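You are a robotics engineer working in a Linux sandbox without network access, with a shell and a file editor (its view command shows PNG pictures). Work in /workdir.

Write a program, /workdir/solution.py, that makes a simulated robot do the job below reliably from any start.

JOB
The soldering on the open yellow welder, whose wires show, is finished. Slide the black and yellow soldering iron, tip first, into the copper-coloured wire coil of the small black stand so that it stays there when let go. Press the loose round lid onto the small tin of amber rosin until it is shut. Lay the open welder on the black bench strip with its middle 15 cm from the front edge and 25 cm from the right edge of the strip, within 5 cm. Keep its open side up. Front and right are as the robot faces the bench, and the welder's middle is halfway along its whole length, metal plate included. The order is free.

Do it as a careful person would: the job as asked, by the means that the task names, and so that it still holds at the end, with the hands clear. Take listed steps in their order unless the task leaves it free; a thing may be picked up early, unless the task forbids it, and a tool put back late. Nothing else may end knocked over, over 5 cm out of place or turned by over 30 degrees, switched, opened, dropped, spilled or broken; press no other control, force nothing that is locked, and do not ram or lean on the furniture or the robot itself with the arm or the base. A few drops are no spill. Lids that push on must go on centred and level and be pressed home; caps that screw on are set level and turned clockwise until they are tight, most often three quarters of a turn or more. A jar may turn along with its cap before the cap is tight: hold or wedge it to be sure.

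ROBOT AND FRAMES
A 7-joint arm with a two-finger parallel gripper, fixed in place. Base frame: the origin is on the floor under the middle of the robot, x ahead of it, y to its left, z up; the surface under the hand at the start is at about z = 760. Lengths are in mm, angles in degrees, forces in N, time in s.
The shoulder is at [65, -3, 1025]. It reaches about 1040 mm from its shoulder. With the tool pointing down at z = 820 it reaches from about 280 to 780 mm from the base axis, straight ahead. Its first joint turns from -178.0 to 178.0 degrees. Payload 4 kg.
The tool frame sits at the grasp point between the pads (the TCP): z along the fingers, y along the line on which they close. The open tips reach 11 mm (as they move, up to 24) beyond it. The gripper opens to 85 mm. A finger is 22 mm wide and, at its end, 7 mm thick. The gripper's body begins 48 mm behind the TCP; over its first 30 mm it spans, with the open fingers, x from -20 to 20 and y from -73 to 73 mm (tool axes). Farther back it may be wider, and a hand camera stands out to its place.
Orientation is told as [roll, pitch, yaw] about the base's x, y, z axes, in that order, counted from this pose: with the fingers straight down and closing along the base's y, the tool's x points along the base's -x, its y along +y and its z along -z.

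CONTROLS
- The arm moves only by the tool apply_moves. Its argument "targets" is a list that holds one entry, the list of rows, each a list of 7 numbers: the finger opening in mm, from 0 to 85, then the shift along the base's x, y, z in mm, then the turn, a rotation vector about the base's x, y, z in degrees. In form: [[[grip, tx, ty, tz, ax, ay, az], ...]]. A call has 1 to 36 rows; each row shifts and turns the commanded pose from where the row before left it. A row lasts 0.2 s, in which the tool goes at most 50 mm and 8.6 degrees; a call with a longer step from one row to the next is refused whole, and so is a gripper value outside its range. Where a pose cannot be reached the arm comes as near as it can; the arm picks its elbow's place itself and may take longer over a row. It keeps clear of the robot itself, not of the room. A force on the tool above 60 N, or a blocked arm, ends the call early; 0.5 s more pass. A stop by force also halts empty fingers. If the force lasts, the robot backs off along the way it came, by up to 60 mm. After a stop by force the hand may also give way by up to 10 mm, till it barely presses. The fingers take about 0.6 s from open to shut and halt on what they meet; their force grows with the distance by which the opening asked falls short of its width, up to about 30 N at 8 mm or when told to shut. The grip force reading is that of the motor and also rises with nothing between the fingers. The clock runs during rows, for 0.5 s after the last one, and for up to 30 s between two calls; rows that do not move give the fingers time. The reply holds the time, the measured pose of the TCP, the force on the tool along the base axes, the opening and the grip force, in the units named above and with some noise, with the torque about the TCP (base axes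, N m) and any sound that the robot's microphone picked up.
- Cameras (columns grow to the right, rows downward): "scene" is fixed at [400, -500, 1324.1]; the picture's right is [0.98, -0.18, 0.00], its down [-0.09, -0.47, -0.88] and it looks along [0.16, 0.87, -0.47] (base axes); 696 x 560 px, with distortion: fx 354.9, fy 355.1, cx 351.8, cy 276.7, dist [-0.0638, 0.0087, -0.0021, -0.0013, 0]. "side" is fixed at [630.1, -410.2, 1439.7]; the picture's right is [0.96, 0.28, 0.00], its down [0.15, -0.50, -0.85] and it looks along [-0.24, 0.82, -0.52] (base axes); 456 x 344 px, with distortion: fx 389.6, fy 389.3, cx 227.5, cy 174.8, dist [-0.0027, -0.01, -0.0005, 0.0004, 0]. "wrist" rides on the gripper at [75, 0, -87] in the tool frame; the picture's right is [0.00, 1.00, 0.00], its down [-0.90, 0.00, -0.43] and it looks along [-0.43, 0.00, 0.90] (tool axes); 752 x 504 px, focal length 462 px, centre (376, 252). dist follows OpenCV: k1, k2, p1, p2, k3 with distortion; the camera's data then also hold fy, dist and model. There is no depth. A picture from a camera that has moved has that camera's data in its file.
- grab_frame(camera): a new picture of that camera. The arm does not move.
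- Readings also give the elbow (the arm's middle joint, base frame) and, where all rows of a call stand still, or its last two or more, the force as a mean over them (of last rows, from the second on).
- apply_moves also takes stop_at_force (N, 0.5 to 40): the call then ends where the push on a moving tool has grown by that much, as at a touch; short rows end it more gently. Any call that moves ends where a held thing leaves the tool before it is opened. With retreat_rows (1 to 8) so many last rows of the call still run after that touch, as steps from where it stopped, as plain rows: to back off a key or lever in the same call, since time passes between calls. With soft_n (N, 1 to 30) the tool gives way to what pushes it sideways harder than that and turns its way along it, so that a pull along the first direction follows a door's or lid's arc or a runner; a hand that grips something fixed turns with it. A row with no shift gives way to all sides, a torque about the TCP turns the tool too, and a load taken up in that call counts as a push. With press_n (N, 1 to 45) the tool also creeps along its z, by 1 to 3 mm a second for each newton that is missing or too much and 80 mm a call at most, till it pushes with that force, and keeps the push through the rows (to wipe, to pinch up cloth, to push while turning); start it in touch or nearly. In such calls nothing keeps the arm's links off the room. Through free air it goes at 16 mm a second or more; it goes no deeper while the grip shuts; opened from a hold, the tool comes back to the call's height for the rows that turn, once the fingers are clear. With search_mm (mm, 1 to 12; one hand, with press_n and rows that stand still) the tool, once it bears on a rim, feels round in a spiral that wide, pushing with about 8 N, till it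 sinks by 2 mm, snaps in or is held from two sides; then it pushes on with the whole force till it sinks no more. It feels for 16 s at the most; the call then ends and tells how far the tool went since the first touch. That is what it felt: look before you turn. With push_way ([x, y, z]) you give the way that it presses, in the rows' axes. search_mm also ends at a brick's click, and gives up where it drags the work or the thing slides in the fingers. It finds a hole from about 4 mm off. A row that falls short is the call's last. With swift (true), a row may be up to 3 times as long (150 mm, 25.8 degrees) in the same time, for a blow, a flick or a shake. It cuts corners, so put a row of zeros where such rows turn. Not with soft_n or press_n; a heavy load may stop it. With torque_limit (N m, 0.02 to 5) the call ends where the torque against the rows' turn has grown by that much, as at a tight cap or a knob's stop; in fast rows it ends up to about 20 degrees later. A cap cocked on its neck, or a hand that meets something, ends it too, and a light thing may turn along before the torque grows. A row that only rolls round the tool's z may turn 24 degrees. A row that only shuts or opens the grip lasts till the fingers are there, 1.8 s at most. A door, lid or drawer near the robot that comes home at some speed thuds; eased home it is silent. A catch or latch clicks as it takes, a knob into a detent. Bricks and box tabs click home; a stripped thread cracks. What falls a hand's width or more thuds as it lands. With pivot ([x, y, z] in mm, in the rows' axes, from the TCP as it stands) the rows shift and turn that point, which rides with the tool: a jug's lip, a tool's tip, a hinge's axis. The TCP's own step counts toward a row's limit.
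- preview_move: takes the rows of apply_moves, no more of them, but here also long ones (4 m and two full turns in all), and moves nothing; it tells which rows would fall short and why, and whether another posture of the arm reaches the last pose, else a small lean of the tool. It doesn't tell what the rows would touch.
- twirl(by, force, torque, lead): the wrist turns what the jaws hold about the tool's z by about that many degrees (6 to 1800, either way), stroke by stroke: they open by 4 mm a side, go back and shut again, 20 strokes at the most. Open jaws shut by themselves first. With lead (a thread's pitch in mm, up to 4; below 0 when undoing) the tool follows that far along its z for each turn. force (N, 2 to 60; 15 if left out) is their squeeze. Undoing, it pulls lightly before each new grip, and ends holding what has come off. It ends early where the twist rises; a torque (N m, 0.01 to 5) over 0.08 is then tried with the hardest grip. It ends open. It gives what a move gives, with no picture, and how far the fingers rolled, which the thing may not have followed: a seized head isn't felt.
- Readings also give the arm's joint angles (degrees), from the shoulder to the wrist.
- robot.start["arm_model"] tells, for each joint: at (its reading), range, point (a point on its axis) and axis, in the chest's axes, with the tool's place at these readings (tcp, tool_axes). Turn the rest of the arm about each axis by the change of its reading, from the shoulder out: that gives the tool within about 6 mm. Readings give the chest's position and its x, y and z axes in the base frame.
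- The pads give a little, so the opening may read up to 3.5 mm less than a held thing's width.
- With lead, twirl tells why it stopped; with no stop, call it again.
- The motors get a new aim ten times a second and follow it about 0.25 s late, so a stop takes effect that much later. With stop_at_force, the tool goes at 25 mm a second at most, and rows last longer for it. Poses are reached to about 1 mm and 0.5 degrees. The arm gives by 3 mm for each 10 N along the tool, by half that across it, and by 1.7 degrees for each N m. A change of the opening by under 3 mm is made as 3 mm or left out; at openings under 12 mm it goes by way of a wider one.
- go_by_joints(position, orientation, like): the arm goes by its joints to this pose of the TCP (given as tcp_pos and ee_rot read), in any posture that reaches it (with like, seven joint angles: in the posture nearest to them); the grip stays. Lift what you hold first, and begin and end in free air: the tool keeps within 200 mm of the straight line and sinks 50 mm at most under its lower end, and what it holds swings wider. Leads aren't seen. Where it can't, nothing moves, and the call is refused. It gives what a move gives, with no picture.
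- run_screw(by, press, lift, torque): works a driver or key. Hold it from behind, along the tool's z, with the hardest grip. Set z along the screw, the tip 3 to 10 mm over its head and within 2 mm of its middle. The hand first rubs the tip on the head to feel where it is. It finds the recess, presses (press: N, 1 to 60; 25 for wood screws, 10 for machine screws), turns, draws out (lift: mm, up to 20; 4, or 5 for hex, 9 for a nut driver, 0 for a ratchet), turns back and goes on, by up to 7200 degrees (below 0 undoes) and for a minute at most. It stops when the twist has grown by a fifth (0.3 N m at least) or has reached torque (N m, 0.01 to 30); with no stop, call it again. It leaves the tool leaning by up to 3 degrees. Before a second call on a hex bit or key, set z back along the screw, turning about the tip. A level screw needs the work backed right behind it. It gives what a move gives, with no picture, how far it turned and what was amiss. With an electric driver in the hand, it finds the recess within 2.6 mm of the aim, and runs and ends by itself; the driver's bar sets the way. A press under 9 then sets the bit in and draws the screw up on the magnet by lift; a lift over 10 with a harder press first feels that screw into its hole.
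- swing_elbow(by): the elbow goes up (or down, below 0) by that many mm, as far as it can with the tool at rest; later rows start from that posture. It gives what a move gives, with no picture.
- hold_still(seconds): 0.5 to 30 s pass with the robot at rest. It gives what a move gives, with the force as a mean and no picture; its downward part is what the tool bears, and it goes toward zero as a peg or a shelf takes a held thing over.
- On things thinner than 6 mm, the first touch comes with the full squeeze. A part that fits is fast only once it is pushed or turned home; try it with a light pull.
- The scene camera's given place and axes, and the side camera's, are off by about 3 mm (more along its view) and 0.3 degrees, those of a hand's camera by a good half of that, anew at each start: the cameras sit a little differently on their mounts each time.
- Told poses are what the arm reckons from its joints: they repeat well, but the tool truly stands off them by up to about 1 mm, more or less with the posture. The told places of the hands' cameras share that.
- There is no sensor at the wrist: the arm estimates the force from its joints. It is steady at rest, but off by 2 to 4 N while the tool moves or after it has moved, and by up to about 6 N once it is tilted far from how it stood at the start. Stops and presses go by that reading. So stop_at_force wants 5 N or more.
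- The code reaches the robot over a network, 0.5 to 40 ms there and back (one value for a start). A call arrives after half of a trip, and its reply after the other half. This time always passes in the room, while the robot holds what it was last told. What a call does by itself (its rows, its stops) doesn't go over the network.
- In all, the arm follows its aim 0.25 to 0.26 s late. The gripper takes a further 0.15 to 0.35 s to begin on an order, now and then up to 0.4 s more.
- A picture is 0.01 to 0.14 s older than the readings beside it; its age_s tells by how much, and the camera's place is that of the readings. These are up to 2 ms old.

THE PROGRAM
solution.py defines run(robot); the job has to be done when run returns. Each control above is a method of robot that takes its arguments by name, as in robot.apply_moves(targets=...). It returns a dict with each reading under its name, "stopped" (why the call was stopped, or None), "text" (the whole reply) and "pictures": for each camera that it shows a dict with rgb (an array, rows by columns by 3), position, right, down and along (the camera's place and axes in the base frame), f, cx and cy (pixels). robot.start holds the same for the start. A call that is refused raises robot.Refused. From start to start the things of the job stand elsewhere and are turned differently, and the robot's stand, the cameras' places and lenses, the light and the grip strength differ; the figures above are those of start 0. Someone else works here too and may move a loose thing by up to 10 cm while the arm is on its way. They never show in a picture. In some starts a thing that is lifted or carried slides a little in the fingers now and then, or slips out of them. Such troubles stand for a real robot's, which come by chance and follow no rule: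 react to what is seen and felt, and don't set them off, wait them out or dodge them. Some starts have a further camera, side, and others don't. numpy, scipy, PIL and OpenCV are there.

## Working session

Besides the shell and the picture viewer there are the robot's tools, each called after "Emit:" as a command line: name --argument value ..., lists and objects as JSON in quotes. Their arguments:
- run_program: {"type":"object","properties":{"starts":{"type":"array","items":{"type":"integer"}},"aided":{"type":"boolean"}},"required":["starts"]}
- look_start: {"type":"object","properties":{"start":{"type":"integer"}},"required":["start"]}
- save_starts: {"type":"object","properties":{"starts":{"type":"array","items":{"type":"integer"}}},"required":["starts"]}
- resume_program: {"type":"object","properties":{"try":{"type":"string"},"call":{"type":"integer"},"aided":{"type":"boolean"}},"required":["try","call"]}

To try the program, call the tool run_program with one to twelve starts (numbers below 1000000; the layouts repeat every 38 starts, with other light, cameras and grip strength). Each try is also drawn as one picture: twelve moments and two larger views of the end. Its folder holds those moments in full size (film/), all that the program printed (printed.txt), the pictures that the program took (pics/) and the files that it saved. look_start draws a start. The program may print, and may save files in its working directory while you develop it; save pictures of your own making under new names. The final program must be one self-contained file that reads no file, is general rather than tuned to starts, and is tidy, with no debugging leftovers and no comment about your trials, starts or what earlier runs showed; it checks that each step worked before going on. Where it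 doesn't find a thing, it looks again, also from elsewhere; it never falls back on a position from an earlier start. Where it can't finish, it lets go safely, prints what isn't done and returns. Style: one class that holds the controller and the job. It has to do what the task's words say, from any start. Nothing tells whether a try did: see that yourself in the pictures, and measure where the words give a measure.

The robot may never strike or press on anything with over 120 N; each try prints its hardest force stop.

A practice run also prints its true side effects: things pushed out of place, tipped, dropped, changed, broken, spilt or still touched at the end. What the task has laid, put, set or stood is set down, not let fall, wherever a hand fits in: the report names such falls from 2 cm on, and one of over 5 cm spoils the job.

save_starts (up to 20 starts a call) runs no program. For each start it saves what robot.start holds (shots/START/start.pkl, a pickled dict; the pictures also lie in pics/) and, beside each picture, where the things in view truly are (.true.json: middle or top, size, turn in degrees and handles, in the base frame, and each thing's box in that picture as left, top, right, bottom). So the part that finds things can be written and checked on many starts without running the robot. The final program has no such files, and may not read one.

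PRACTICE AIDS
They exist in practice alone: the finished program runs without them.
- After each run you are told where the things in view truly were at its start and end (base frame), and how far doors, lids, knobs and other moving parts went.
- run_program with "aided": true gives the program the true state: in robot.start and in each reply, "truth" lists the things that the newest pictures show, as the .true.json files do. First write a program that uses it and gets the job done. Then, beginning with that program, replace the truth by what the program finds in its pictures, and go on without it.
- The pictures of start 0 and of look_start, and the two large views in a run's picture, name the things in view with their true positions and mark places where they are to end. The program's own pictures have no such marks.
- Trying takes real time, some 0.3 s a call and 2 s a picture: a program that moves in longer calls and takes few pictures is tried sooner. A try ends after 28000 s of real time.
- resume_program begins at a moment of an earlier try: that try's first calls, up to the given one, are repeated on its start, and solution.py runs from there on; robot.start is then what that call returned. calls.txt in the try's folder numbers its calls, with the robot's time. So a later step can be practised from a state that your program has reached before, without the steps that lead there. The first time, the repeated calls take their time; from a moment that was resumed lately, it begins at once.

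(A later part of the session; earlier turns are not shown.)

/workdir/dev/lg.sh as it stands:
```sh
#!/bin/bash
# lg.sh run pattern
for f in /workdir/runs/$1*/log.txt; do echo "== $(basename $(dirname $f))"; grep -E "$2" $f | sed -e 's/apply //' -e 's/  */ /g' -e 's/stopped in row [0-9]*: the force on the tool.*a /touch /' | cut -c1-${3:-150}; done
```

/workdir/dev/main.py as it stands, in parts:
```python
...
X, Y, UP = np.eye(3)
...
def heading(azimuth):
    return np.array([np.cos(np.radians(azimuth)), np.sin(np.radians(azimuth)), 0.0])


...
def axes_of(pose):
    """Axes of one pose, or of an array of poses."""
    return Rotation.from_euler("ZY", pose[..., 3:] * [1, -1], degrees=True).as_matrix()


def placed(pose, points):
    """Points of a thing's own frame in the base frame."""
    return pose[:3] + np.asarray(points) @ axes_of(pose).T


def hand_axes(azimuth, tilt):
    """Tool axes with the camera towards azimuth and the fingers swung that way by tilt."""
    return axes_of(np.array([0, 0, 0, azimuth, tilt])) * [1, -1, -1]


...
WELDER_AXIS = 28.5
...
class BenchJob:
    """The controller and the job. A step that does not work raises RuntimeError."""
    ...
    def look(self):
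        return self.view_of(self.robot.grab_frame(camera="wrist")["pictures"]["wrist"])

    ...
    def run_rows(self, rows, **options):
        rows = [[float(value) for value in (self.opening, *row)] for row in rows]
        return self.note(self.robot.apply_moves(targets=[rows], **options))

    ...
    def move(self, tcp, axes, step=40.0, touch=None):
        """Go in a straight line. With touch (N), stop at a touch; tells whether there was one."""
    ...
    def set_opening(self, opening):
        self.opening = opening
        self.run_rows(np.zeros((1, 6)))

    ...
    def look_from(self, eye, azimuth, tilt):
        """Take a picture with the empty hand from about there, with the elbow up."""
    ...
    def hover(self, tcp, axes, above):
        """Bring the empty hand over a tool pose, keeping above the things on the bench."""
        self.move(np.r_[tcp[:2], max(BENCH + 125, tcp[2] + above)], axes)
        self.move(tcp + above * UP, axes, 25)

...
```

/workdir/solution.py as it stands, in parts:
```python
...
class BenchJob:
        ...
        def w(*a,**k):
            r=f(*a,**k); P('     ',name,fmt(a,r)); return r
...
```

```bash
cd /workdir/dev; ./lg.sh 009 '^  nut' 100 | tr '\n' ';' | sed 's/==/\n==/g'; echo; ./lg.sh 009_start5 '!!|lid_shows|fit (tin|lid) .*|press_down' 150 | sed -e 's/ q \[[^]]*\]*//' | grep -v "fit lid .* \(0\|45\|90\|135\)\. " | head -60
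```

```text
== 009_start0; nut [763.0, 414.0, 761.0] -149.0 0; nut [768.0, 408.0, 761.0] -112.0 0; nut [763.0, 432.0, 761.0] 110.0 0; nut [743.0, 474.0, 761.0] 67.0 0; nut [760.0, 458.0, 761.0] -109.0 0;
== 009_start10; nut [763.0, 485.0, 761.0] -149.0 0; nut [768.0, 479.0, 761.0] -112.0 0; nut [763.0, 503.0, 761.0] 110.0 0; nut [743.0, 545.0, 761.0] 67.0 0; nut [760.0, 529.0, 761.0] -109.0 0;
== 009_start2; nut [763.0, 414.0, 761.0] -149.0 0; nut [768.0, 408.0, 761.0] -112.0 0; nut [763.0, 432.0, 761.0] 110.0 0; nut [743.0, 474.0, 761.0] 67.0 0; nut [760.0, 459.0, 761.0] -109.0 0; nut [768.0, 409.0, 761.0] -112.0 0;
== 009_start27; nut [833.0, -247.0, 761.0] 166.0 0; nut [832.0, -255.0, 761.0] -157.0 0; nut [845.0, -234.0, 761.0] 65.0 0; nut [860.0, -191.0, 761.0] 22.0 0;
== 009_start5; nut [763.0, 414.0, 761.0] -149.0 0; nut [768.0, 408.0, 761.0] -112.0 0; nut [763.0, 432.0, 761.0] 110.0 0; nut [743.0, 474.0, 761.0] 67.0 0; nut [760.0, 459.0, 761.0] -109.0 0; nut [768.0, 409.0, 761.0] -112.0 0; nut [768.0, 408.0, 762.0] -110.0 10; nut [762.0, 414.0, 761.0] -150.0 0; nut [767.0, 408.0, 763.0] -111.0 12; nut [761.0, 414.0, 761.0] -150.0 0; nut [766.0, 407.0, 761.0] -111.0 0;
== 009_start7; nut [728.0, 379.0, 761.0] -149.0 0; nut [733.0, 372.0, 761.0] -112.0 0; nut [727.0, 396.0, 761.0] 110.0 0; nut [708.0, 439.0, 761.0] 67.0 0; nut [725.0, 423.0, 761.0] -109.0 0; nut [733.0, 373.0, 761.0] -112.0 0; nut [727.0, 379.0, 761.0] -146.0 0;
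== 009_start5
!! refused go_by_joints {'position': [14.23592962566357, 641.8180062412652, 1087.9731922123315], 'orientation': [0.0, 27.99999999999999, -120.78304079
14 20.1 survey/look_from/move [ 89.8 566. 1087.6] F [1.5 0.9 1.6] w 85.0 !! stopped in row 5: the arm was blocked (arm near
!! FAIL the arm met something
!! refused go_by_joints {'position': [69.89309569653527, 472.6817875106183, 1087.9731922123315], 'orientation': [0.0, 28.000000000000014, -123.2095040
!! refused go_by_joints {'position': [-97.64744658298841, 641.1184203516146, 1087.9731922123315], 'orientation': [0.0, 28.000000000000014, -117.541136
!! refused go_by_joints {'position': [20.34984865036096, 525.9695938510375, 960.0162969544087], 'orientation': [0.0, 23.999999999999996, -121.79930173
 fit lid [ 55.3 580.7 768.3 90.3 -0. ] 0.63 err [-0.7 0.7 0.3]
 fit lid [ 53.9 580.1 768.2 90.3 -0. ] 0.40 err [-1.1 0.1 0.2]
 lid_shows_at [-0.9 -0.8 9.9] [([55.0, 580.0, 764.0], 0), ([210.0, 637.0, 770.0], 0)]
 fit tin [209.8 638.6 780. 0. 0. ] 0.65 err [-0.2 1.6 -0. ]
 fit lid [198.8 589.8 817.5 76.7 -0.1] 0.40 err [-1.2 -0.2 0.5]
 lid_shows_at [-1.2 -0.7 9.8] [([200.0, 590.0, 813.0], 0), ([210.0, 637.0, 770.0], 0)]
54 66.7 shut_tin/put_lid_on/press_down [210.2 639.9 798.1] F [2.7 1.1 7.3] w 64.8
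 fit tin [209.6 639.1 779.9 0. 0. ] 0.67 err [-0.4 2.1 -0.1]
 fit lid [198.4 591.3 818.2 76.6 -0. ] 0.45 err [-0.6 0.3 0.2]
 lid_shows_at [-1. -0.5 9.7] [([199.0, 591.0, 814.0], 0), ([210.0, 637.0, 770.0], 0)]
61 73.9 shut_tin/put_lid_on/press_down [209.1 639.7 798.2] F [ 1.6 -1.2 7.9] w 64.8
 fit tin [209.4 639. 779.9 0. 0. ] 0.63 err [-0.6 2. -0.1]
 fit lid [197.1 590.2 818.7 76.6 0.1] 0.67 err [-0.9 -0.8 -0.3]
 lid_shows_at [-2.2 -0.7 10.2] [([198.0, 591.0, 815.0], 0), ([210.0, 637.0, 770.0], 0)]
68 81.2 shut_tin/put_lid_on/press_down [209.5 641.1 799.4] F [3.2 1.3 9. ] w 64.8
 fit tin [209.9 639. 779.8 0. 0. ] 0.58 err [-0.1 2. -0.2]
 fit lid [198.6 593.3 818.1 76.7 -0.1] 0.53 err [-0.4 2.3 2.1]
 lid_shows_at [ 0.9 -0.6 9.9] [([199.0, 591.0, 812.0], 1), ([210.0, 637.0, 770.0], 0)]
!! FAIL the lid has slid in the fingers
74 90.2 lay_down/feel/move [ 56. 581.5 776.8] F [4.4 1.7 2.5] w 64.4 !! stopped in row 14: the force on the tool changed by
!! moved rosin tin lid [55.0, 579.0, 803.0] -38.0 -> [50.0, 585.0, 764.0] -50.0 0
!! refused go_by_joints {'position': [20.686146752847886, 524.9017818732173, 960.0162969544087], 'orientation': [0.0, 24.000000000000007, -121.8140472
 fit lid [ 48.6 585.4 768.3 91. -0. ] 0.52 err [-1.4 0.4 0.3]
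 fit lid [ 48.1 584.6 768.4 91. -0. ] 0.57 err [-0.9 -0.4 0.4]
 lid_shows_at [-1.1 -0.6 9.7] [([49.0, 585.0, 764.0], 0), ([210.0, 637.0, 770.0], 0)]
 fit tin [209.5 638.7 780. -0. 0. ] 0.63 err [-0.5 1.7 0. ]
 lid_shows_at [-2.8 -0.7 10.1] [([199.0, 591.0, 814.0], 0), ([210.0, 637.0, 770.0], 0)]
!! FAIL the lid has slid in the fingers
!! refused go_by_joints {'position': [14.19855750737145, 529.392367749111, 960.0162969544087], 'orientation': [0.0, 24.000000000000007, -121.582458971
 fit lid [ 48.3 585.4 768.3 91.1 -0. ] 0.42 err [0.3 0.4 0.3]
!! FAIL the lid has been moved
!! refused go_by_joints {'position': [13.867486971484855, 529.8481494470352, 960.0162969544087], 'orientation': [0.0, 24.000000000000007, -121.5701027
 fit lid [ 47.3 585.6 768.3 91.1 -0. ] 0.63 err [-0.7 0.6 0.3]
 fit lid [ 46.7 584.6 768.4 91.1 -0. ] 0.55 err [-0.3 -0.4 0.4]
 lid_shows_at [-1.4 -0.3 9.8] [([47.0, 585.0, 764.0], 0), ([210.0, 637.0, 770.0], 0)]
 fit tin [209.6 638.7 780. 0.1 0. ] 0.63 err [-0.4 1.7 -0. ]
 fit lid [197.9 588.9 816.8 76.6 0.1] 0.68 err [-1.1 -1.1 -0.2]
 lid_shows_at [-2.6 -0.8 10.3] [([199.0, 590.0, 813.0], 0), ([210.0, 637.0, 770.0], 0)]
148 173.5 shut_tin/put_lid_on/press_down [210.6 639.4 796.8] F [1.6 1.5 5.7] w 65.5
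 fit tin [209.7 638.7 779.9 0.1 0. ] 0.60 err [-0.3 1.7 -0.1]
 lid_shows_at [-3.1 -0.5 9.9] [([199.0, 591.0, 814.0], 2), ([210.0, 637.0, 770.0], 0)]
!! FAIL the lid has slid in the fingers
154 182.8 lay_down/feel/move [ 46.9 586.5 778. ] F [0.2 0.9 4.3] w 65.5 !! stopped in row 14: the force on the tool changed
172 207.9 aim_iron/carry/move [493.2 267.3 814.6] F [ 1.8 -0.3 -0.8] w 0.0 !! stopped in row 5: the held thing left the to
!! moved soldering iron [266.0, 480.0, 844.0] -49.0 -> [265.0, 479.0, 840.0] -48.0 60
238 309.3 lay_down/feel/move [490.2 257.8 808.8] F [1.2 1.8 1.7] w 61.9 !! touch []
239 310.5 lay_down/feel/move [490.7 258.2 808.8] F [1. 1.7 3.3] w 61.9 !! touch []
!! refused go_by_joints {'position': [11.621102388219853, 528.8692715008265, 960.0162969544087], 'orientation': [0.0, 24.000000000000007, -121.4974192
 fit lid [ 46.9 586.6 768.2 91.2 -0. ] 0.60 err [-1.1 0.6 0.2]
 fit lid [ 45.7 586.1 768.2 91.2 -0. ] 0.57 err [-1.3 0.1 0.2]
 lid_shows_at [-0.4 -1.2 9.8] [([47.0, 586.0, 764.0], 0), ([210.0, 637.0, 770.0], 0)]
 fit tin [209.5 638.7 780. 0. 0. ] 0.65 err [-0.5 1.7 -0. ]
 lid_shows_at [-2.1 -0.1 10.1] [([199.0, 590.0, 813.0], 0), ([210.0, 637.0, 770.0], 0)]
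```

```bash
cd /workdir/dev; ./lg.sh 009 'calibrate' 100 | tr '\n' ' '; echo; grep -n -E "^  nut|pic |lay_welder|lay_down" ../runs/009_start5/log.txt | awk -F: '$1>330' | sed -e 's/ q \[[^]]*\]*//' -e 's/  */ /g' | cut -c1-130 | head -50; sed -n 1,32p ../runs/009_start5/log.txt | sed -e 's/  */ /g' | cut -c1-200 | grep -v match; grep -n "blocked" ../runs/009_start5/calls.txt | cut -c1-400
```

```text
== 009_start0  calibrate [-0.5 1.7 1.8] == 009_start10  calibrate [0.4 3. 0.5] == 009_start2  calibrate [-1.7 0.6 2.5] == 009_start27  calibrate [-0.4 2. -1.7] == 009_start5 == 009_start7  calibrate [-0.4 -1.3 0.1] 
333: pic 52 locate/survey/look_from
336: pic 53 locate/survey/look_from
344: pic 54 locate/look_at/look_from
346:231 296.2 apply lay_welder/hover/move [632.9 372.7 885. ] F [0.6 2.5 2.6] w 85.0
347:232 297.4 apply lay_welder/hover/move [633. 373.2 849.5] F [2.5 1. 2.2] w 85.0
348: nut [768.0, 408.0, 761.0] -112.0 0
349: nut [763.0, 432.0, 761.0] 110.0 0
350: nut [743.0, 474.0, 761.0] 67.0 0
351: nut [760.0, 459.0, 761.0] -109.0 0
352: pic 55 _run_module_as_main/_run_code/lay_welder
355:235 303.3 apply lay_welder/take/set_opening [632.9 372.5 784.7] F [2.7 0. 1.7] w 65.5
356: nut [768.0, 409.0, 761.0] -112.0 0
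357:236 305.5 apply lay_welder/carry/move [632.3 373.3 806.6] F [ 2.2 1.4 -2.7] w 65.5
358: nut [768.0, 408.0, 762.0] -110.0 10
359:237 308.2 apply lay_down/carry/move [490.9 258.4 809.1] F [3.5 2.7 5.8] w 61.9
360: nut [762.0, 414.0, 761.0] -150.0 0
361: nut [767.0, 408.0, 763.0] -111.0 12
362:238 309.3 apply lay_down/feel/move [490.2 257.8 808.8] F [1.2 1.8 1.7] w 61.9 !! stopped in row 3: the force on the tool chang
363: nut [761.0, 414.0, 761.0] -150.0 0
364: nut [766.0, 407.0, 761.0] -111.0 0
365:239 310.5 apply lay_down/feel/move [490.7 258.2 808.8] F [1. 1.7 3.3] w 61.9 !! stopped in row 4: the force on the tool change
366:240 312.0 apply lay_down/release/set_opening [490.7 258.3 808.9] F [1.9 2. 3.1] w 85.0
367:241 313.5 apply lay_down/release/move [490.6 257.8 864. ] F [ 4.1 -0.7 2.2] w 85.0
371: pic 56 locate/look_at/look_from
375: pic 57 locate/look_at/look_from
379: pic 58 measure_lid/look_at/look_from
387: pic 59 locate/look_at/look_from
391: pic 60 _run_code/shut_tin/take_lid
396: pic 61 _run_code/shut_tin/put_lid_on
401: pic 62 put_lid_on/sight_tin/view_from
406:267 346.7 apply lay_down/carry/move [ 47.2 587. 826.8] F [0.5 0.3 1.7] w 65.5
407:268 350.0 apply lay_down/feel/move [ 46.8 587.1 778.2] F [1.2 0. 5.9] w 65.5
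408:269 351.5 apply lay_down/release/set_opening [ 46.8 587. 778.1] F [1.4 1.2 1.5] w 85.0
409:270 353.0 apply lay_down/release/move [ 46.9 586.4 831.3] F [0.7 1.5 1.7] w 85.0
414: pic 63 locate/look_at/look_from
418: pic 64 measure_lid/look_at/look_from
426: pic 65 locate/look_at/look_from
430: pic 66 _run_code/shut_tin/take_lid
437: pic 67 locate/look_at/look_from
441: pic 68 measure_lid/look_at/look_from
449: pic 69 locate/look_at/look_from
453: pic 70 _run_code/shut_tin/take_lid
458: pic 71 _run_code/shut_tin/put_lid_on
463: pic 72 put_lid_on/sight_tin/view_from
473: pic 73 put_lid_on/sight_tin/view_from
488: pic 74 put_lid_on/sight_tin/view_from
502: pic 75 put_lid_on/sight_tin/view_from
511:344 431.1 apply lay_down/carry/move [ 45.8 587.8 808.5] F [2.9 0. 2.1] w 65.1
512:345 433.4 apply lay_down/feel/move [ 45.8 588.5 778.1] F [-0.3 2.1 6.4] w 65.1
513:346 434.5 apply lay_down/release/set_opening [ 45.8 588.4 776.8] F [1. 1.2 2. ] w 84.7
1 4.9 go_by _run_code/find_bench/look_from [ -26.7 458.4 1090.3] F [1.4 2.6 0.9] w 85.0 q [97 5 -4 98 1 53 0]
2 5.6 apply _run_code/find_bench/look_from [ -26.4 458.4 1090. ] F [1.5 2.7 0.8] w 85.0 q [97 5 -4 98 1 53 0]
 pic 0 _run_code/find_bench/look_from
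 find_strip [ 45. 358.5 652.5] 85.0593348878924 ('true', 45.0, 370, 430)
4 10.8 go_by find_bench/survey/look_from [ 515.7 139.1 1087.9] F [1.9 0.4 1. ] w 85.0 q [ 0 6 -10 100 -14 50 33]
5 11.5 apply find_bench/survey/look_from [ 515.6 139.5 1087.7] F [1.9 0.5 1. ] w 85.0 q [ 0 6 -10 100 -14 50 32]
 pic 1 find_bench/survey/look_from
7 14.1 go_by find_bench/survey/look_from [ 347.9 307.2 1088.2] F [2.9 1.3 1.4] w 85.0 q [ 32 -3 -15 108 1 47 -4]
8 14.8 apply find_bench/survey/look_from [ 348.5 307. 1087.9] F [2.8 1.4 1.5] w 85.0 q [ 32 -3 -15 108 1 47 -4]
 pic 2 find_bench/survey/look_from
10 17.9 go_by find_bench/survey/look_from [ 181.4 473.9 1088.1] F [3.2 2.1 3.3] w 85.0 q [ 83 8 -1 97 18 52 -40]
11 18.6 apply find_bench/survey/look_from [ 181.5 473.8 1088.1] F [3.6 2.1 3.3] w 85.0 q [ 83 8 -1 97 18 52 -40]
 pic 3 find_bench/survey/look_from
!! refused go_by_joints {'position': [14.23592962566357, 641.8180062412652, 1087.9731922123315], 'orientation': [0.0, 27.99999999999999, -120.78304079035392], 'like': [103.08116381039487, 15, 0, 100, 
14 20.1 apply survey/look_from/move [ 89.8 566. 1087.6] F [1.5 0.9 1.6] w 85.0 q [ 93 20 -4 81 23 60 -50] !! stopped in row 5: the arm was blocked (arm near the robot's []
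!! FAIL the arm met something
15 24.9 go_by locate/survey/look_from [ 410.2 140.6 1088. ] F [2. 1.5 2.5] w 85.0 q [ 8 -8 -4 113 -15 51 32]
16 25.6 apply locate/survey/look_from [ 410.3 141. 1088.1] F [2. 1.5 2.4] w 85.0 q [ 8 -8 -4 113 -15 51 32]
 pic 4 locate/survey/look_from
18 29.3 go_by locate/survey/look_from [ 245.7 330.7 1088.2] F [3.7 1.1 1.6] w 85.0 q [ 62 -9 -5 113 11 50 -25]
19 30.0 apply locate/survey/look_from [ 246. 330.7 1088.1] F [3.6 1. 1.7] w 85.0 q [ 62 -9 -5 113 11 50 -25]
 pic 5 locate/survey/look_from
!! refused go_by_joints {'position': [69.89309569653527, 472.6817875106183, 1087.9731922123315], 'orientation': [0.0, 28.000000000000014, -123.20950402528393], 'like': [101.22618482944478, 15, 0, 100,
22 31.9 apply survey/look_from/move [ 68.8 473. 1087.8] F [2. 2.3 1.5] w 85.0 q [ 78 9 -28 97 30 58 -60]
 pic 6 locate/survey/look_from
!! refused go_by_joints {'position': [-97.64744658298841, 641.1184203516146, 1087.9731922123315], 'orientation': [0.0, 28.000000000000014, -117.54113600661248], 'like': [113.69590544756154, 15, 0, 100
25 34.0 apply survey/look_from/move [ -98.4 641.3 1088.3] F [3.4 2. 1.5] w 85.0 q [102 38 -27 55 41 77 -64]
 pic 7 locate/survey/look_from
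```

```bash
cd /workdir/dev; grep -m2 "refused" ../runs/009_start5/log.txt | sed -e 's/.*]}//'; cat ../runs/009_start5/pics/000_s*.json | cut -c1-60; echo; cat ../runs/009_start0/pics/000_s*.json | cut -c1-60; grep -c refused ../runs/009*/log.txt
cat > x_nut.py <<'E'

def run(robot):
    np.set_printoptions(suppress=True,precision=1,linewidth=200)
    known=set(); st={'tag':''}
    class R:
        start=robot.start; Refused=robot.Refused
        def __getattr__(s,k):
            def call(**kw):
                o=getattr(robot,k)(**kw)
                for t in o.get('truth') or []:
                    if 'centre' in t and t['name'] not in('open welder','iron cord'):
                        key=(t['name'],*t['centre'],t.get('yaw'),t.get('tilt'))
                        if key not in known:
                            known.add(key)
                            if k!='grab_frame' or t['name']=='nut': print(o.get('t'),st['tag'],k,key)
                return o
            return call
    job=BenchJob(R())
    job.strip=(45.,360,650); job.right_edge=435
    st['tag']='look'; job.look_from(np.array([700,380,1060.]),35,35)
    st['tag']='idle far'
    for _ in range(6): job.robot.hold_still(seconds=5)
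    welder=np.array([646,330,786,-34,0.]); cage=placed(welder,[-32,WELDER_AXIS,-1]); axes=hand_axes(-34,15)
    st['tag']='hover'; job.hover(cage,axes,65); job.look()
    for _ in range(4): job.robot.hold_still(seconds=5)
    st['tag']='down'; job.move(cage,axes,5)
    for _ in range(4): job.robot.hold_still(seconds=5)
    st['tag']='grip'; job.set_opening(0)
    for _ in range(8): job.robot.hold_still(seconds=2.5)
    st['tag']='lift'; job.move(cage+22*UP,axes,6)
    for _ in range(8): job.robot.hold_still(seconds=2.5)
    st['tag']='down2'; job.move(cage,axes,6); job.set_opening(85); job.move(cage+100*UP,axes,16)
    for _ in range(2): job.robot.hold_still(seconds=5)
E
cat main.py x_nut.py > ../solution.py
```

```text
 it found no way there; nothing moved
 it found no way there; nothing moved
{"position": [220.0, 650.0, 1484.1], "right": [-0.9813, 0.19

{"position": [400.0, -500.0, 1324.1], "right": [0.9835, -0.1
../runs/009_start0/log.txt:5
../runs/009_start10/log.txt:2
../runs/009_start2/log.txt:4
../runs/009_start27/log.txt:0
../runs/009_start5/log.txt:10
../runs/009_start7/log.txt:5
```

Emit:
run_program --starts '[0,5]' --aided true

```text
start 0: the program ran to its end; ended at 160 s after 44 calls; force stops 0; side effects: none; picture: runs/010_start0/film.png
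truly, at the start (base frame, mm): soldering iron middle [462.0, 290.0, 773.0], turned 54.0 degrees; iron stand coil top [318.0, 530.0, 795.0], turned -136.0 degrees; rosin tin middle [125.0, 513.0, 770.0], turned -166.0 degrees; open welder middle [646.0, 330.0, 786.0], turned -34.0 degrees; black bench strip top [187.0, 527.0, 760.0], turned -45.0 degrees; iron stand middle [297.0, 509.0, 804.0], turned -45.0 degrees; short screw middle [484.0, 477.0, 762.0], turned -25.0 degrees; long-nose pliers middle [516.0, 564.0, 766.0], turned 10.0 degrees; heater plate middle [322.0, 664.0, 771.0], turned -47.0 degrees; pliers handle middle [488.0, 587.0, 766.0], turned to 0.0 degrees (shut 0.0, open 28.0); rosin tin lid middle [57.0, 580.0, 764.0], turned -45.0 degrees
truly, at the end (base frame, mm): soldering iron middle [462.0, 290.0, 773.0], turned 54.0 degrees; iron stand coil top [318.0, 530.0, 795.0], turned -136.0 degrees; rosin tin middle [125.0, 513.0, 770.0], turned -166.0 degrees; open welder middle [647.0, 330.0, 786.0], turned -34.0 degrees; black bench strip top [187.0, 527.0, 760.0], turned -45.0 degrees; solder wire middle [661.0, 431.0, 761.0], turned -45.0 degrees; housing screw middle [614.0, 476.0, 762.0], turned 85.0 degrees; insulation offcut middle [703.0, 278.0, 761.0], turned -33.0 degrees; housing screw middle [602.0, 492.0, 762.0], turned 42.0 degrees; nut middle [762.0, 414.0, 761.0], turned -150.0 degrees; nut middle [767.0, 408.0, 761.0], turned -112.0 degrees; short screw middle [585.0, 502.0, 762.0], turned -49.0 degrees; nut middle [763.0, 432.0, 761.0], turned 110.0 degrees; stripped cord end middle [690.0, 241.0, 763.0], turned 162.0 degrees; nut middle [743.0, 474.0, 761.0], turned 67.0 degrees; long bolt middle [786.0, 403.0, 763.0],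 turned -154.0 degrees
truly, parts that move: pliers handle turns from 0 (shut) to 28 (open) degrees: 0 at the start, 0 to 0 on the way, 0 at the end
6.2 look go_by_joints ('soldering iron', 462.0, 290.0, 773.0, 54.0, 92)
6.2 look go_by_joints ('rosin tin', 125.0, 513.0, 770.0, -166.0, 0)
6.2 look go_by_joints ('solder wire', 661.0, 431.0, 761.0, -45.0, 0)
6.2 look go_by_joints ('long bolt', 786.0, 403.0, 763.0, -154.0, 23)
6.2 look go_by_joints ('long bolt', 802.0, 384.0, 763.0, -104.0, 23)
6.2 look go_by_joints ('short screw', 650.0, 482.0, 762.0, -28.0, 23)
6.2 look go_by_joints ('long bolt', 807.0, 371.0, 763.0, 74.0, 23)
6.2 look go_by_joints ('housing screw', 614.0, 476.0, 762.0, 85.0, 84)
6.2 look go_by_joints ('stripped cord end', 690.0, 241.0, 763.0, 162.0, 3)
6.2 look go_by_joints ('clamp ring', 836.0, 409.0, 768.0, -71.0, 2)
6.2 look go_by_joints ('housing screw', 603.0, 492.0, 762.0, 42.0, 84)
6.2 look go_by_joints ('cord tail', 745.0, 232.0, 766.0, None, None)
None look grab_frame ('nut', 763.0, 414.0, 761.0, -149.0, 0)
None look grab_frame ('nut', 768.0, 408.0, 761.0, -112.0, 0)
None look grab_frame ('nut', 760.0, 458.0, 761.0, -109.0, 0)
None look grab_frame ('nut', 743.0, 474.0, 761.0, 67.0, 0)
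43.0 hover apply_moves ('short screw', 585.0, 502.0, 762.0, -49.0, 23)
None hover grab_frame ('nut', 763.0, 432.0, 761.0, 110.0, 0)
119.5 lift apply_moves ('housing screw', 602.0, 492.0, 762.0, 42.0, 84)
122.6 lift hold_still ('long bolt', 786.0, 403.0, 763.0, -154.0, 22)
122.6 lift hold_still ('nut', 774.0, 433.0, 761.0, 72.0, 0)
125.6 lift hold_still ('nut', 762.0, 414.0, 761.0, -150.0, 0)
125.6 lift hold_still ('nut', 767.0, 408.0, 761.0, -112.0, 0)
143.9 lift hold_still ('nut', 774.0, 433.0, 761.0, 73.0, 0)

start 5: the program ran to its end; ended at 156 s after 44 calls; force stops 0; side effects: none; picture: runs/010_start5/film.png
truly, at the start (base frame, mm): soldering iron middle [462.0, 290.0, 773.0], turned 54.0 degrees; iron stand coil top [318.0, 530.0, 795.0], turned -136.0 degrees; rosin tin middle [210.0, 637.0, 770.0], turned -119.0 degrees; open welder middle [646.0, 330.0, 786.0], turned -34.0 degrees; black bench strip top [187.0, 527.0, 760.0], turned -45.0 degrees; rosin tin lid middle [56.0, 580.0, 764.0], turned -45.0 degrees; iron stand middle [297.0, 509.0, 804.0], turned -45.0 degrees
truly, at the end (base frame, mm): soldering iron middle [462.0, 290.0, 773.0], turned 54.0 degrees; iron stand coil top [318.0, 530.0, 795.0], turned -136.0 degrees; rosin tin middle [210.0, 637.0, 770.0], turned -119.0 degrees; open welder middle [647.0, 330.0, 786.0], turned -34.0 degrees; black bench strip top [187.0, 527.0, 760.0], turned -45.0 degrees; solder wire middle [660.0, 431.0, 761.0], turned -45.0 degrees; housing screw middle [613.0, 476.0, 762.0], turned 85.0 degrees; insulation offcut middle [702.0, 279.0, 761.0], turned -33.0 degrees; housing screw middle [602.0, 492.0, 762.0], turned 42.0 degrees; nut middle [763.0, 414.0, 761.0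], turned -149.0 degrees; nut middle [768.0, 409.0, 761.0], turned -112.0 degrees; short screw middle [584.0, 502.0, 762.0], turned -47.0 degrees; nut middle [763.0, 432.0, 761.0], turned 110.0 degrees; stripped cord end middle [690.0, 242.0, 763.0], turned 162.0 degrees; nut middle [743.0, 474.0, 761.0], turned 67.0 degrees; long bolt middle [786.0, 404.0, 763.0], turned -154.0 degrees
3.9 look go_by_joints ('soldering iron', 462.0, 290.0, 773.0, 54.0, 92)
3.9 look go_by_joints ('rosin tin', 210.0, 637.0, 770.0, -119.0, 0)
3.9 look go_by_joints ('solder wire', 660.0, 431.0, 761.0, -45.0, 0)
3.9 look go_by_joints ('long bolt', 786.0, 404.0, 763.0, -154.0, 23)
3.9 look go_by_joints ('long bolt', 802.0, 385.0, 763.0, -104.0, 23)
3.9 look go_by_joints ('long bolt', 806.0, 372.0, 763.0, 74.0, 23)
3.9 look go_by_joints ('stripped cord end', 690.0, 242.0, 763.0, 162.0, 3)
3.9 look go_by_joints ('clamp ring', 836.0, 410.0, 768.0, -71.0, 2)
3.9 look go_by_joints ('cord tail', 745.0, 233.0, 766.0, None, None)
3.9 look go_by_joints ('fibre gasket', 839.0, 445.0, 767.0, -29.0, 6)
3.9 look go_by_joints ('fibre gasket', 842.0, 432.0, 764.0, 93.0, 6)
3.9 look go_by_joints ('small screwdriver', 770.0, 483.0, 765.0, -169.0, 23)
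None look grab_frame ('nut', 763.0, 414.0, 761.0, -149.0, 0)
None look grab_frame ('nut', 768.0, 408.0, 761.0, -112.0, 0)
None look grab_frame ('nut', 775.0, 433.0, 761.0, 67.0, 0)
None look grab_frame ('nut', 760.0, 459.0, 761.0, -109.0, 0)
None look grab_frame ('nut', 743.0, 474.0, 761.0, 67.0, 0)
40.4 hover apply_moves ('housing screw', 602.0, 492.0, 762.0, 42.0, 84)
40.4 hover apply_moves ('short screw', 585.0, 503.0, 762.0, -49.0, 23)
116.2 lift apply_moves ('nut', 768.0, 409.0, 761.0, -112.0, 0)
116.2 lift apply_moves ('nut', 775.0, 433.0, 761.0, 68.0, 0)
140.2 lift hold_still ('long bolt', 786.0, 404.0, 763.0, -154.0, 22)
```

```bash
cd /workdir/dev; cat > x_nut.py <<'E'

def run(robot):
    import time
    np.set_printoptions(suppress=True,precision=2,linewidth=200)
    st={'n':0,'prev':set()}; T={}
    class R:
        start=robot.start; Refused=robot.Refused
        def __getattr__(s,k):
            def call(**kw):
                o=getattr(robot,k)(**kw)
                if o.get('truth'):
                    now={(t['name'],*t['centre'],t.get('yaw'),t.get('tilt')) for t in o['truth'] if 'centre' in t and t['name'] not in('open welder','iron cord')}
                    st['n']+=len(now-st['prev']); st['prev']=now
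                    for t in o['truth']: T[t['name']]=t
                return o
            return call
    job=BenchJob(R())
    job.strip=(45.,360,650); job.right_edge=435
    job.look_from(np.array([700,380,1060.]),35,35)
    def hold(tag,n):
        st['n']=0; t0=time.time(); os=[job.robot.hold_still(seconds=1.5) for _ in range(n)]; w=T['open welder']
        print('  ',tag,'changes',st['n'],'wall %.2f'%((time.time()-t0)/n),'w',os[-1]['gripper_width'],'gf',os[-1]['gripper_force'],'F',np.mean([o['contact_force'] for o in os],0),'sd',np.std([o['contact_force'] for o in os],0),'M',np.mean([o['ft_torque'] for o in os],0)@axes_of(welder),w['centre'],w['tilt'],w['foot_top_z'])
    for x,z,tilt,roll,op in ((-32,-1,15,0,0),(-32,-1,15,7,0),(-32,-1,15,-7,0),(-32,-1,15,0,58),(-32,12,15,0,0),(-6,6,15,0,0)):
        t=T['open welder']; welder=np.r_[t['centre'],t['yaw'],0]; cage=placed(welder,[x,WELDER_AXIS,z]); axes=Rotation.from_rotvec(roll*heading(welder[3]),degrees=True).as_matrix()@hand_axes(welder[3],tilt)
        print(x,z,tilt,roll,op)
        job.move(cage+65*UP,axes); job.look(); job.move(cage,axes,8); job.set_opening(op); hold('grip',3)
        job.move(cage+22*UP,axes,6); hold('lift',12)
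        job.move(cage,axes,6); job.set_opening(85); job.move(cage+65*UP,axes,16)
E
cat main.py x_nut.py > ../solution.py
```

```text
(no output)
```

Emit:
run_program --starts '[0]' --aided true

```text
start 0: the program ran to its end; ended at 260 s after 141 calls; force stops 0; side effects: none; picture: runs/011_start0/film.png
truly, at the start (base frame, mm): soldering iron middle [462.0, 290.0, 773.0], turned 54.0 degrees; iron stand coil top [318.0, 530.0, 795.0], turned -136.0 degrees; rosin tin middle [125.0, 513.0, 770.0], turned -166.0 degrees; open welder middle [646.0, 330.0, 786.0], turned -34.0 degrees; black bench strip top [187.0, 527.0, 760.0], turned -45.0 degrees; iron stand middle [297.0, 509.0, 804.0], turned -45.0 degrees; short screw middle [484.0, 477.0, 762.0], turned -25.0 degrees; long-nose pliers middle [516.0, 564.0, 766.0], turned 10.0 degrees; heater plate middle [322.0, 664.0, 771.0], turned -47.0 degrees; pliers handle middle [488.0, 587.0, 766.0], turned to 0.0 degrees (shut 0.0, open 28.0); rosin tin lid middle [57.0, 580.0, 764.0], turned -45.0 degrees
truly, at the end (base frame, mm): soldering iron middle [462.0, 290.0, 773.0], turned 54.0 degrees; iron stand coil top [318.0, 530.0, 795.0], turned -136.0 degrees; rosin tin middle [125.0, 513.0, 770.0], turned -166.0 degrees; open welder middle [652.0, 330.0, 786.0], turned -30.0 degrees; black bench strip top [187.0, 527.0, 760.0], turned -45.0 degrees; solder wire middle [661.0, 431.0, 761.0], turned -45.0 degrees; insulation offcut middle [703.0, 278.0, 761.0], turned -33.0 degrees; nut middle [762.0, 414.0, 761.0], turned -147.0 degrees; nut middle [768.0, 408.0, 761.0], turned -113.0 degrees; housing screw middle [614.0, 476.0, 762.0], turned 85.0 degrees; stripped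 cord end middle [690.0, 241.0, 763.0], turned 162.0 degrees; nut middle [762.0, 432.0, 761.0], turned 108.0 degrees; long bolt middle [786.0, 403.0, 763.0], turned -154.0 degrees; nut middle [774.0, 433.0, 761.0], turned 76.0 degrees; nut middle [760.0, 458.0, 761.0], turned -109.0 degrees; long bolt middle [802.0, 385.0, 763.0], turned -105.0 degrees
truly, parts that move: pliers handle turns from 0 (shut) to 28 (open) degrees: 0 at the start, 0 to 0 on the way, 0 at the end
-32 -1 15 0 0
   grip changes 0 wall 4.78 w 62.0 gf 29.4 F [-2.03  1.97 -0.03] sd [0.29 0.25 0.34] M [-0.33 -0.43 -0.04] [647.0, 330.0, 786.0] 7 [742.0, 829.0]
   lift changes 14 wall 13.75 w 62.0 gf 29.4 F [ 0.65  0.33 -5.24] sd [0.05 0.06 0.05] M [-0.12 -0.16  0.01] [647.0, 330.0, 808.0] 7 [764.0, 852.0]
-32 -1 15 7 0
   grip changes 0 wall 15.87 w 64.0 gf 29.8 F [-1.27  0.13  0.6 ] sd [0.74 0.38 0.22] M [-0.12 -0.13 -0.02] [648.0, 331.0, 786.0] 7 [742.0, 829.0]
   lift changes 0 wall 12.90 w 64.0 gf 29.2 F [-0.1   0.03 -3.89] sd [0.   0.04 0.06] M [-0.03 -0.14  0.12] [647.0, 331.0, 807.0] 7 [763.0, 852.0]
-32 -1 15 -7 0
   grip changes 3 wall 14.47 w 64.4 gf 30.0 F [-1.5   0.07 -1.6 ] sd [0.16 0.05 0.  ] M [ 0.01 -0.48  0.19] [648.0, 331.0, 786.0] 7 [742.0, 829.0]
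   lift changes 6 wall 13.70 w 64.4 gf 29.6 F [-0.58  0.62 -3.09] sd [0.04 0.04 0.06] M [-0.2  -0.35  0.1 ] [648.0, 331.0, 808.0] 8 [762.0, 854.0]
-32 -1 15 0 58
   grip changes 0 wall 14.88 w 62.0 gf 17.8 F [-1.4   1.07  0.03] sd [0.33 0.24 0.05] M [-0.26 -0.23  0.17] [648.0, 330.0, 786.0] 7 [742.0, 829.0]
   lift changes 0 wall 14.68 w 62.0 gf 17.3 F [ 0.23  1.69 -3.72] sd [0.05 0.05 0.04] M [-0.33 -0.22 -0.01] [649.0, 330.0, 808.0] 7 [763.0, 852.0]
-32 12 15 0 0
   grip changes 0 wall 17.17 w 62.0 gf 29.8 F [-0.8   1.37 -0.73] sd [0.5  0.21 0.46] M [-0.22 -0.32  0.12] [649.0, 331.0, 786.0] 7 [742.0, 829.0]
   lift changes 0 wall 15.02 w 62.0 gf 29.7 F [-0.13  0.82 -2.8 ] sd [0.04 0.04 0.07] M [-0.15 -0.09 -0.01] [650.0, 331.0, 808.0] 6 [766.0, 851.0]
-6 6 15 0 0
   grip changes 0 wall 15.08 w 62.9 gf 29.4 F [-1.87  0.33 11.53] sd [0.05 0.05 0.05] M [-0.47 -0.25  0.  ] [653.0, 333.0, 786.0] 7 [742.0, 829.0]
   lift changes 3 wall 14.59 w 62.9 gf 29.4 F [-0.35  1.09 -1.9 ] sd [0.09 0.05 0.04] M [-0.13 -0.12  0.03] [651.0, 329.0, 786.0] 6 [745.0, 827.0]
```

```bash
cd /workdir/dev; cat > x_nut.py <<'E'

def run(robot):
    import time
    st={'n':0,'prev':set()}; T={t['name']:t for t in robot.start['truth']}; log=open('log.txt','w')
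    class R:
        start=robot.start; Refused=robot.Refused
        def __getattr__(s,k):
            def call(**kw):
                o=getattr(robot,k)(**kw)
                if o.get('truth'):
                    now={(t['name'],*t['centre'],t.get('yaw'),t.get('tilt')) for t in o['truth'] if 'centre' in t and t['name'] not in('open welder','iron cord','soldering iron')}
                    st['n']+=len(now-st['prev']); st['prev']=now
                    for t in o['truth']: T[t['name']]=t
                return o
            return call
    job=BenchJob(R())
    V=[(-1,0),(-1,58),(12,0),(12,58)]; k=np.random.default_rng().integers(4)
    for z,op in (V[k:]+V[:k])*2:
        t=T['open welder']; welder=np.r_[t['centre'],t['yaw'],0]; cage=placed(welder,[-32,WELDER_AXIS,z]); axes=hand_axes(welder[3],15)
        job.move(cage+65*UP,axes); job.look(); job.move(cage,axes,12); st['n']=0; job.set_opening(op); job.run_rows(np.zeros((2,6))); out=[job.width,st['n']]; t0=time.time()
        way=-60*heading(welder[3]+90)
        for p,s in ((22*UP,6),(22*UP+way,20),(22*UP,20),(22*UP+way,20),(22*UP,20)):
            st['n']=0; job.move(cage+p,axes,s); out.append(st['n'])
        st['n']=0; job.move(cage-1.5*UP,axes,4,touch=7); out+=[st['n'],job.width,round(job.tcp[2]-cage[2])]; job.move(cage,axes,6)
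        print(z,op,*out,round(time.time()-t0),file=log,flush=True)
        job.set_opening(85); job.move(cage+65*UP,axes,16)
E
cat main.py x_nut.py > ../solution.py
```

```text
(no output)
```

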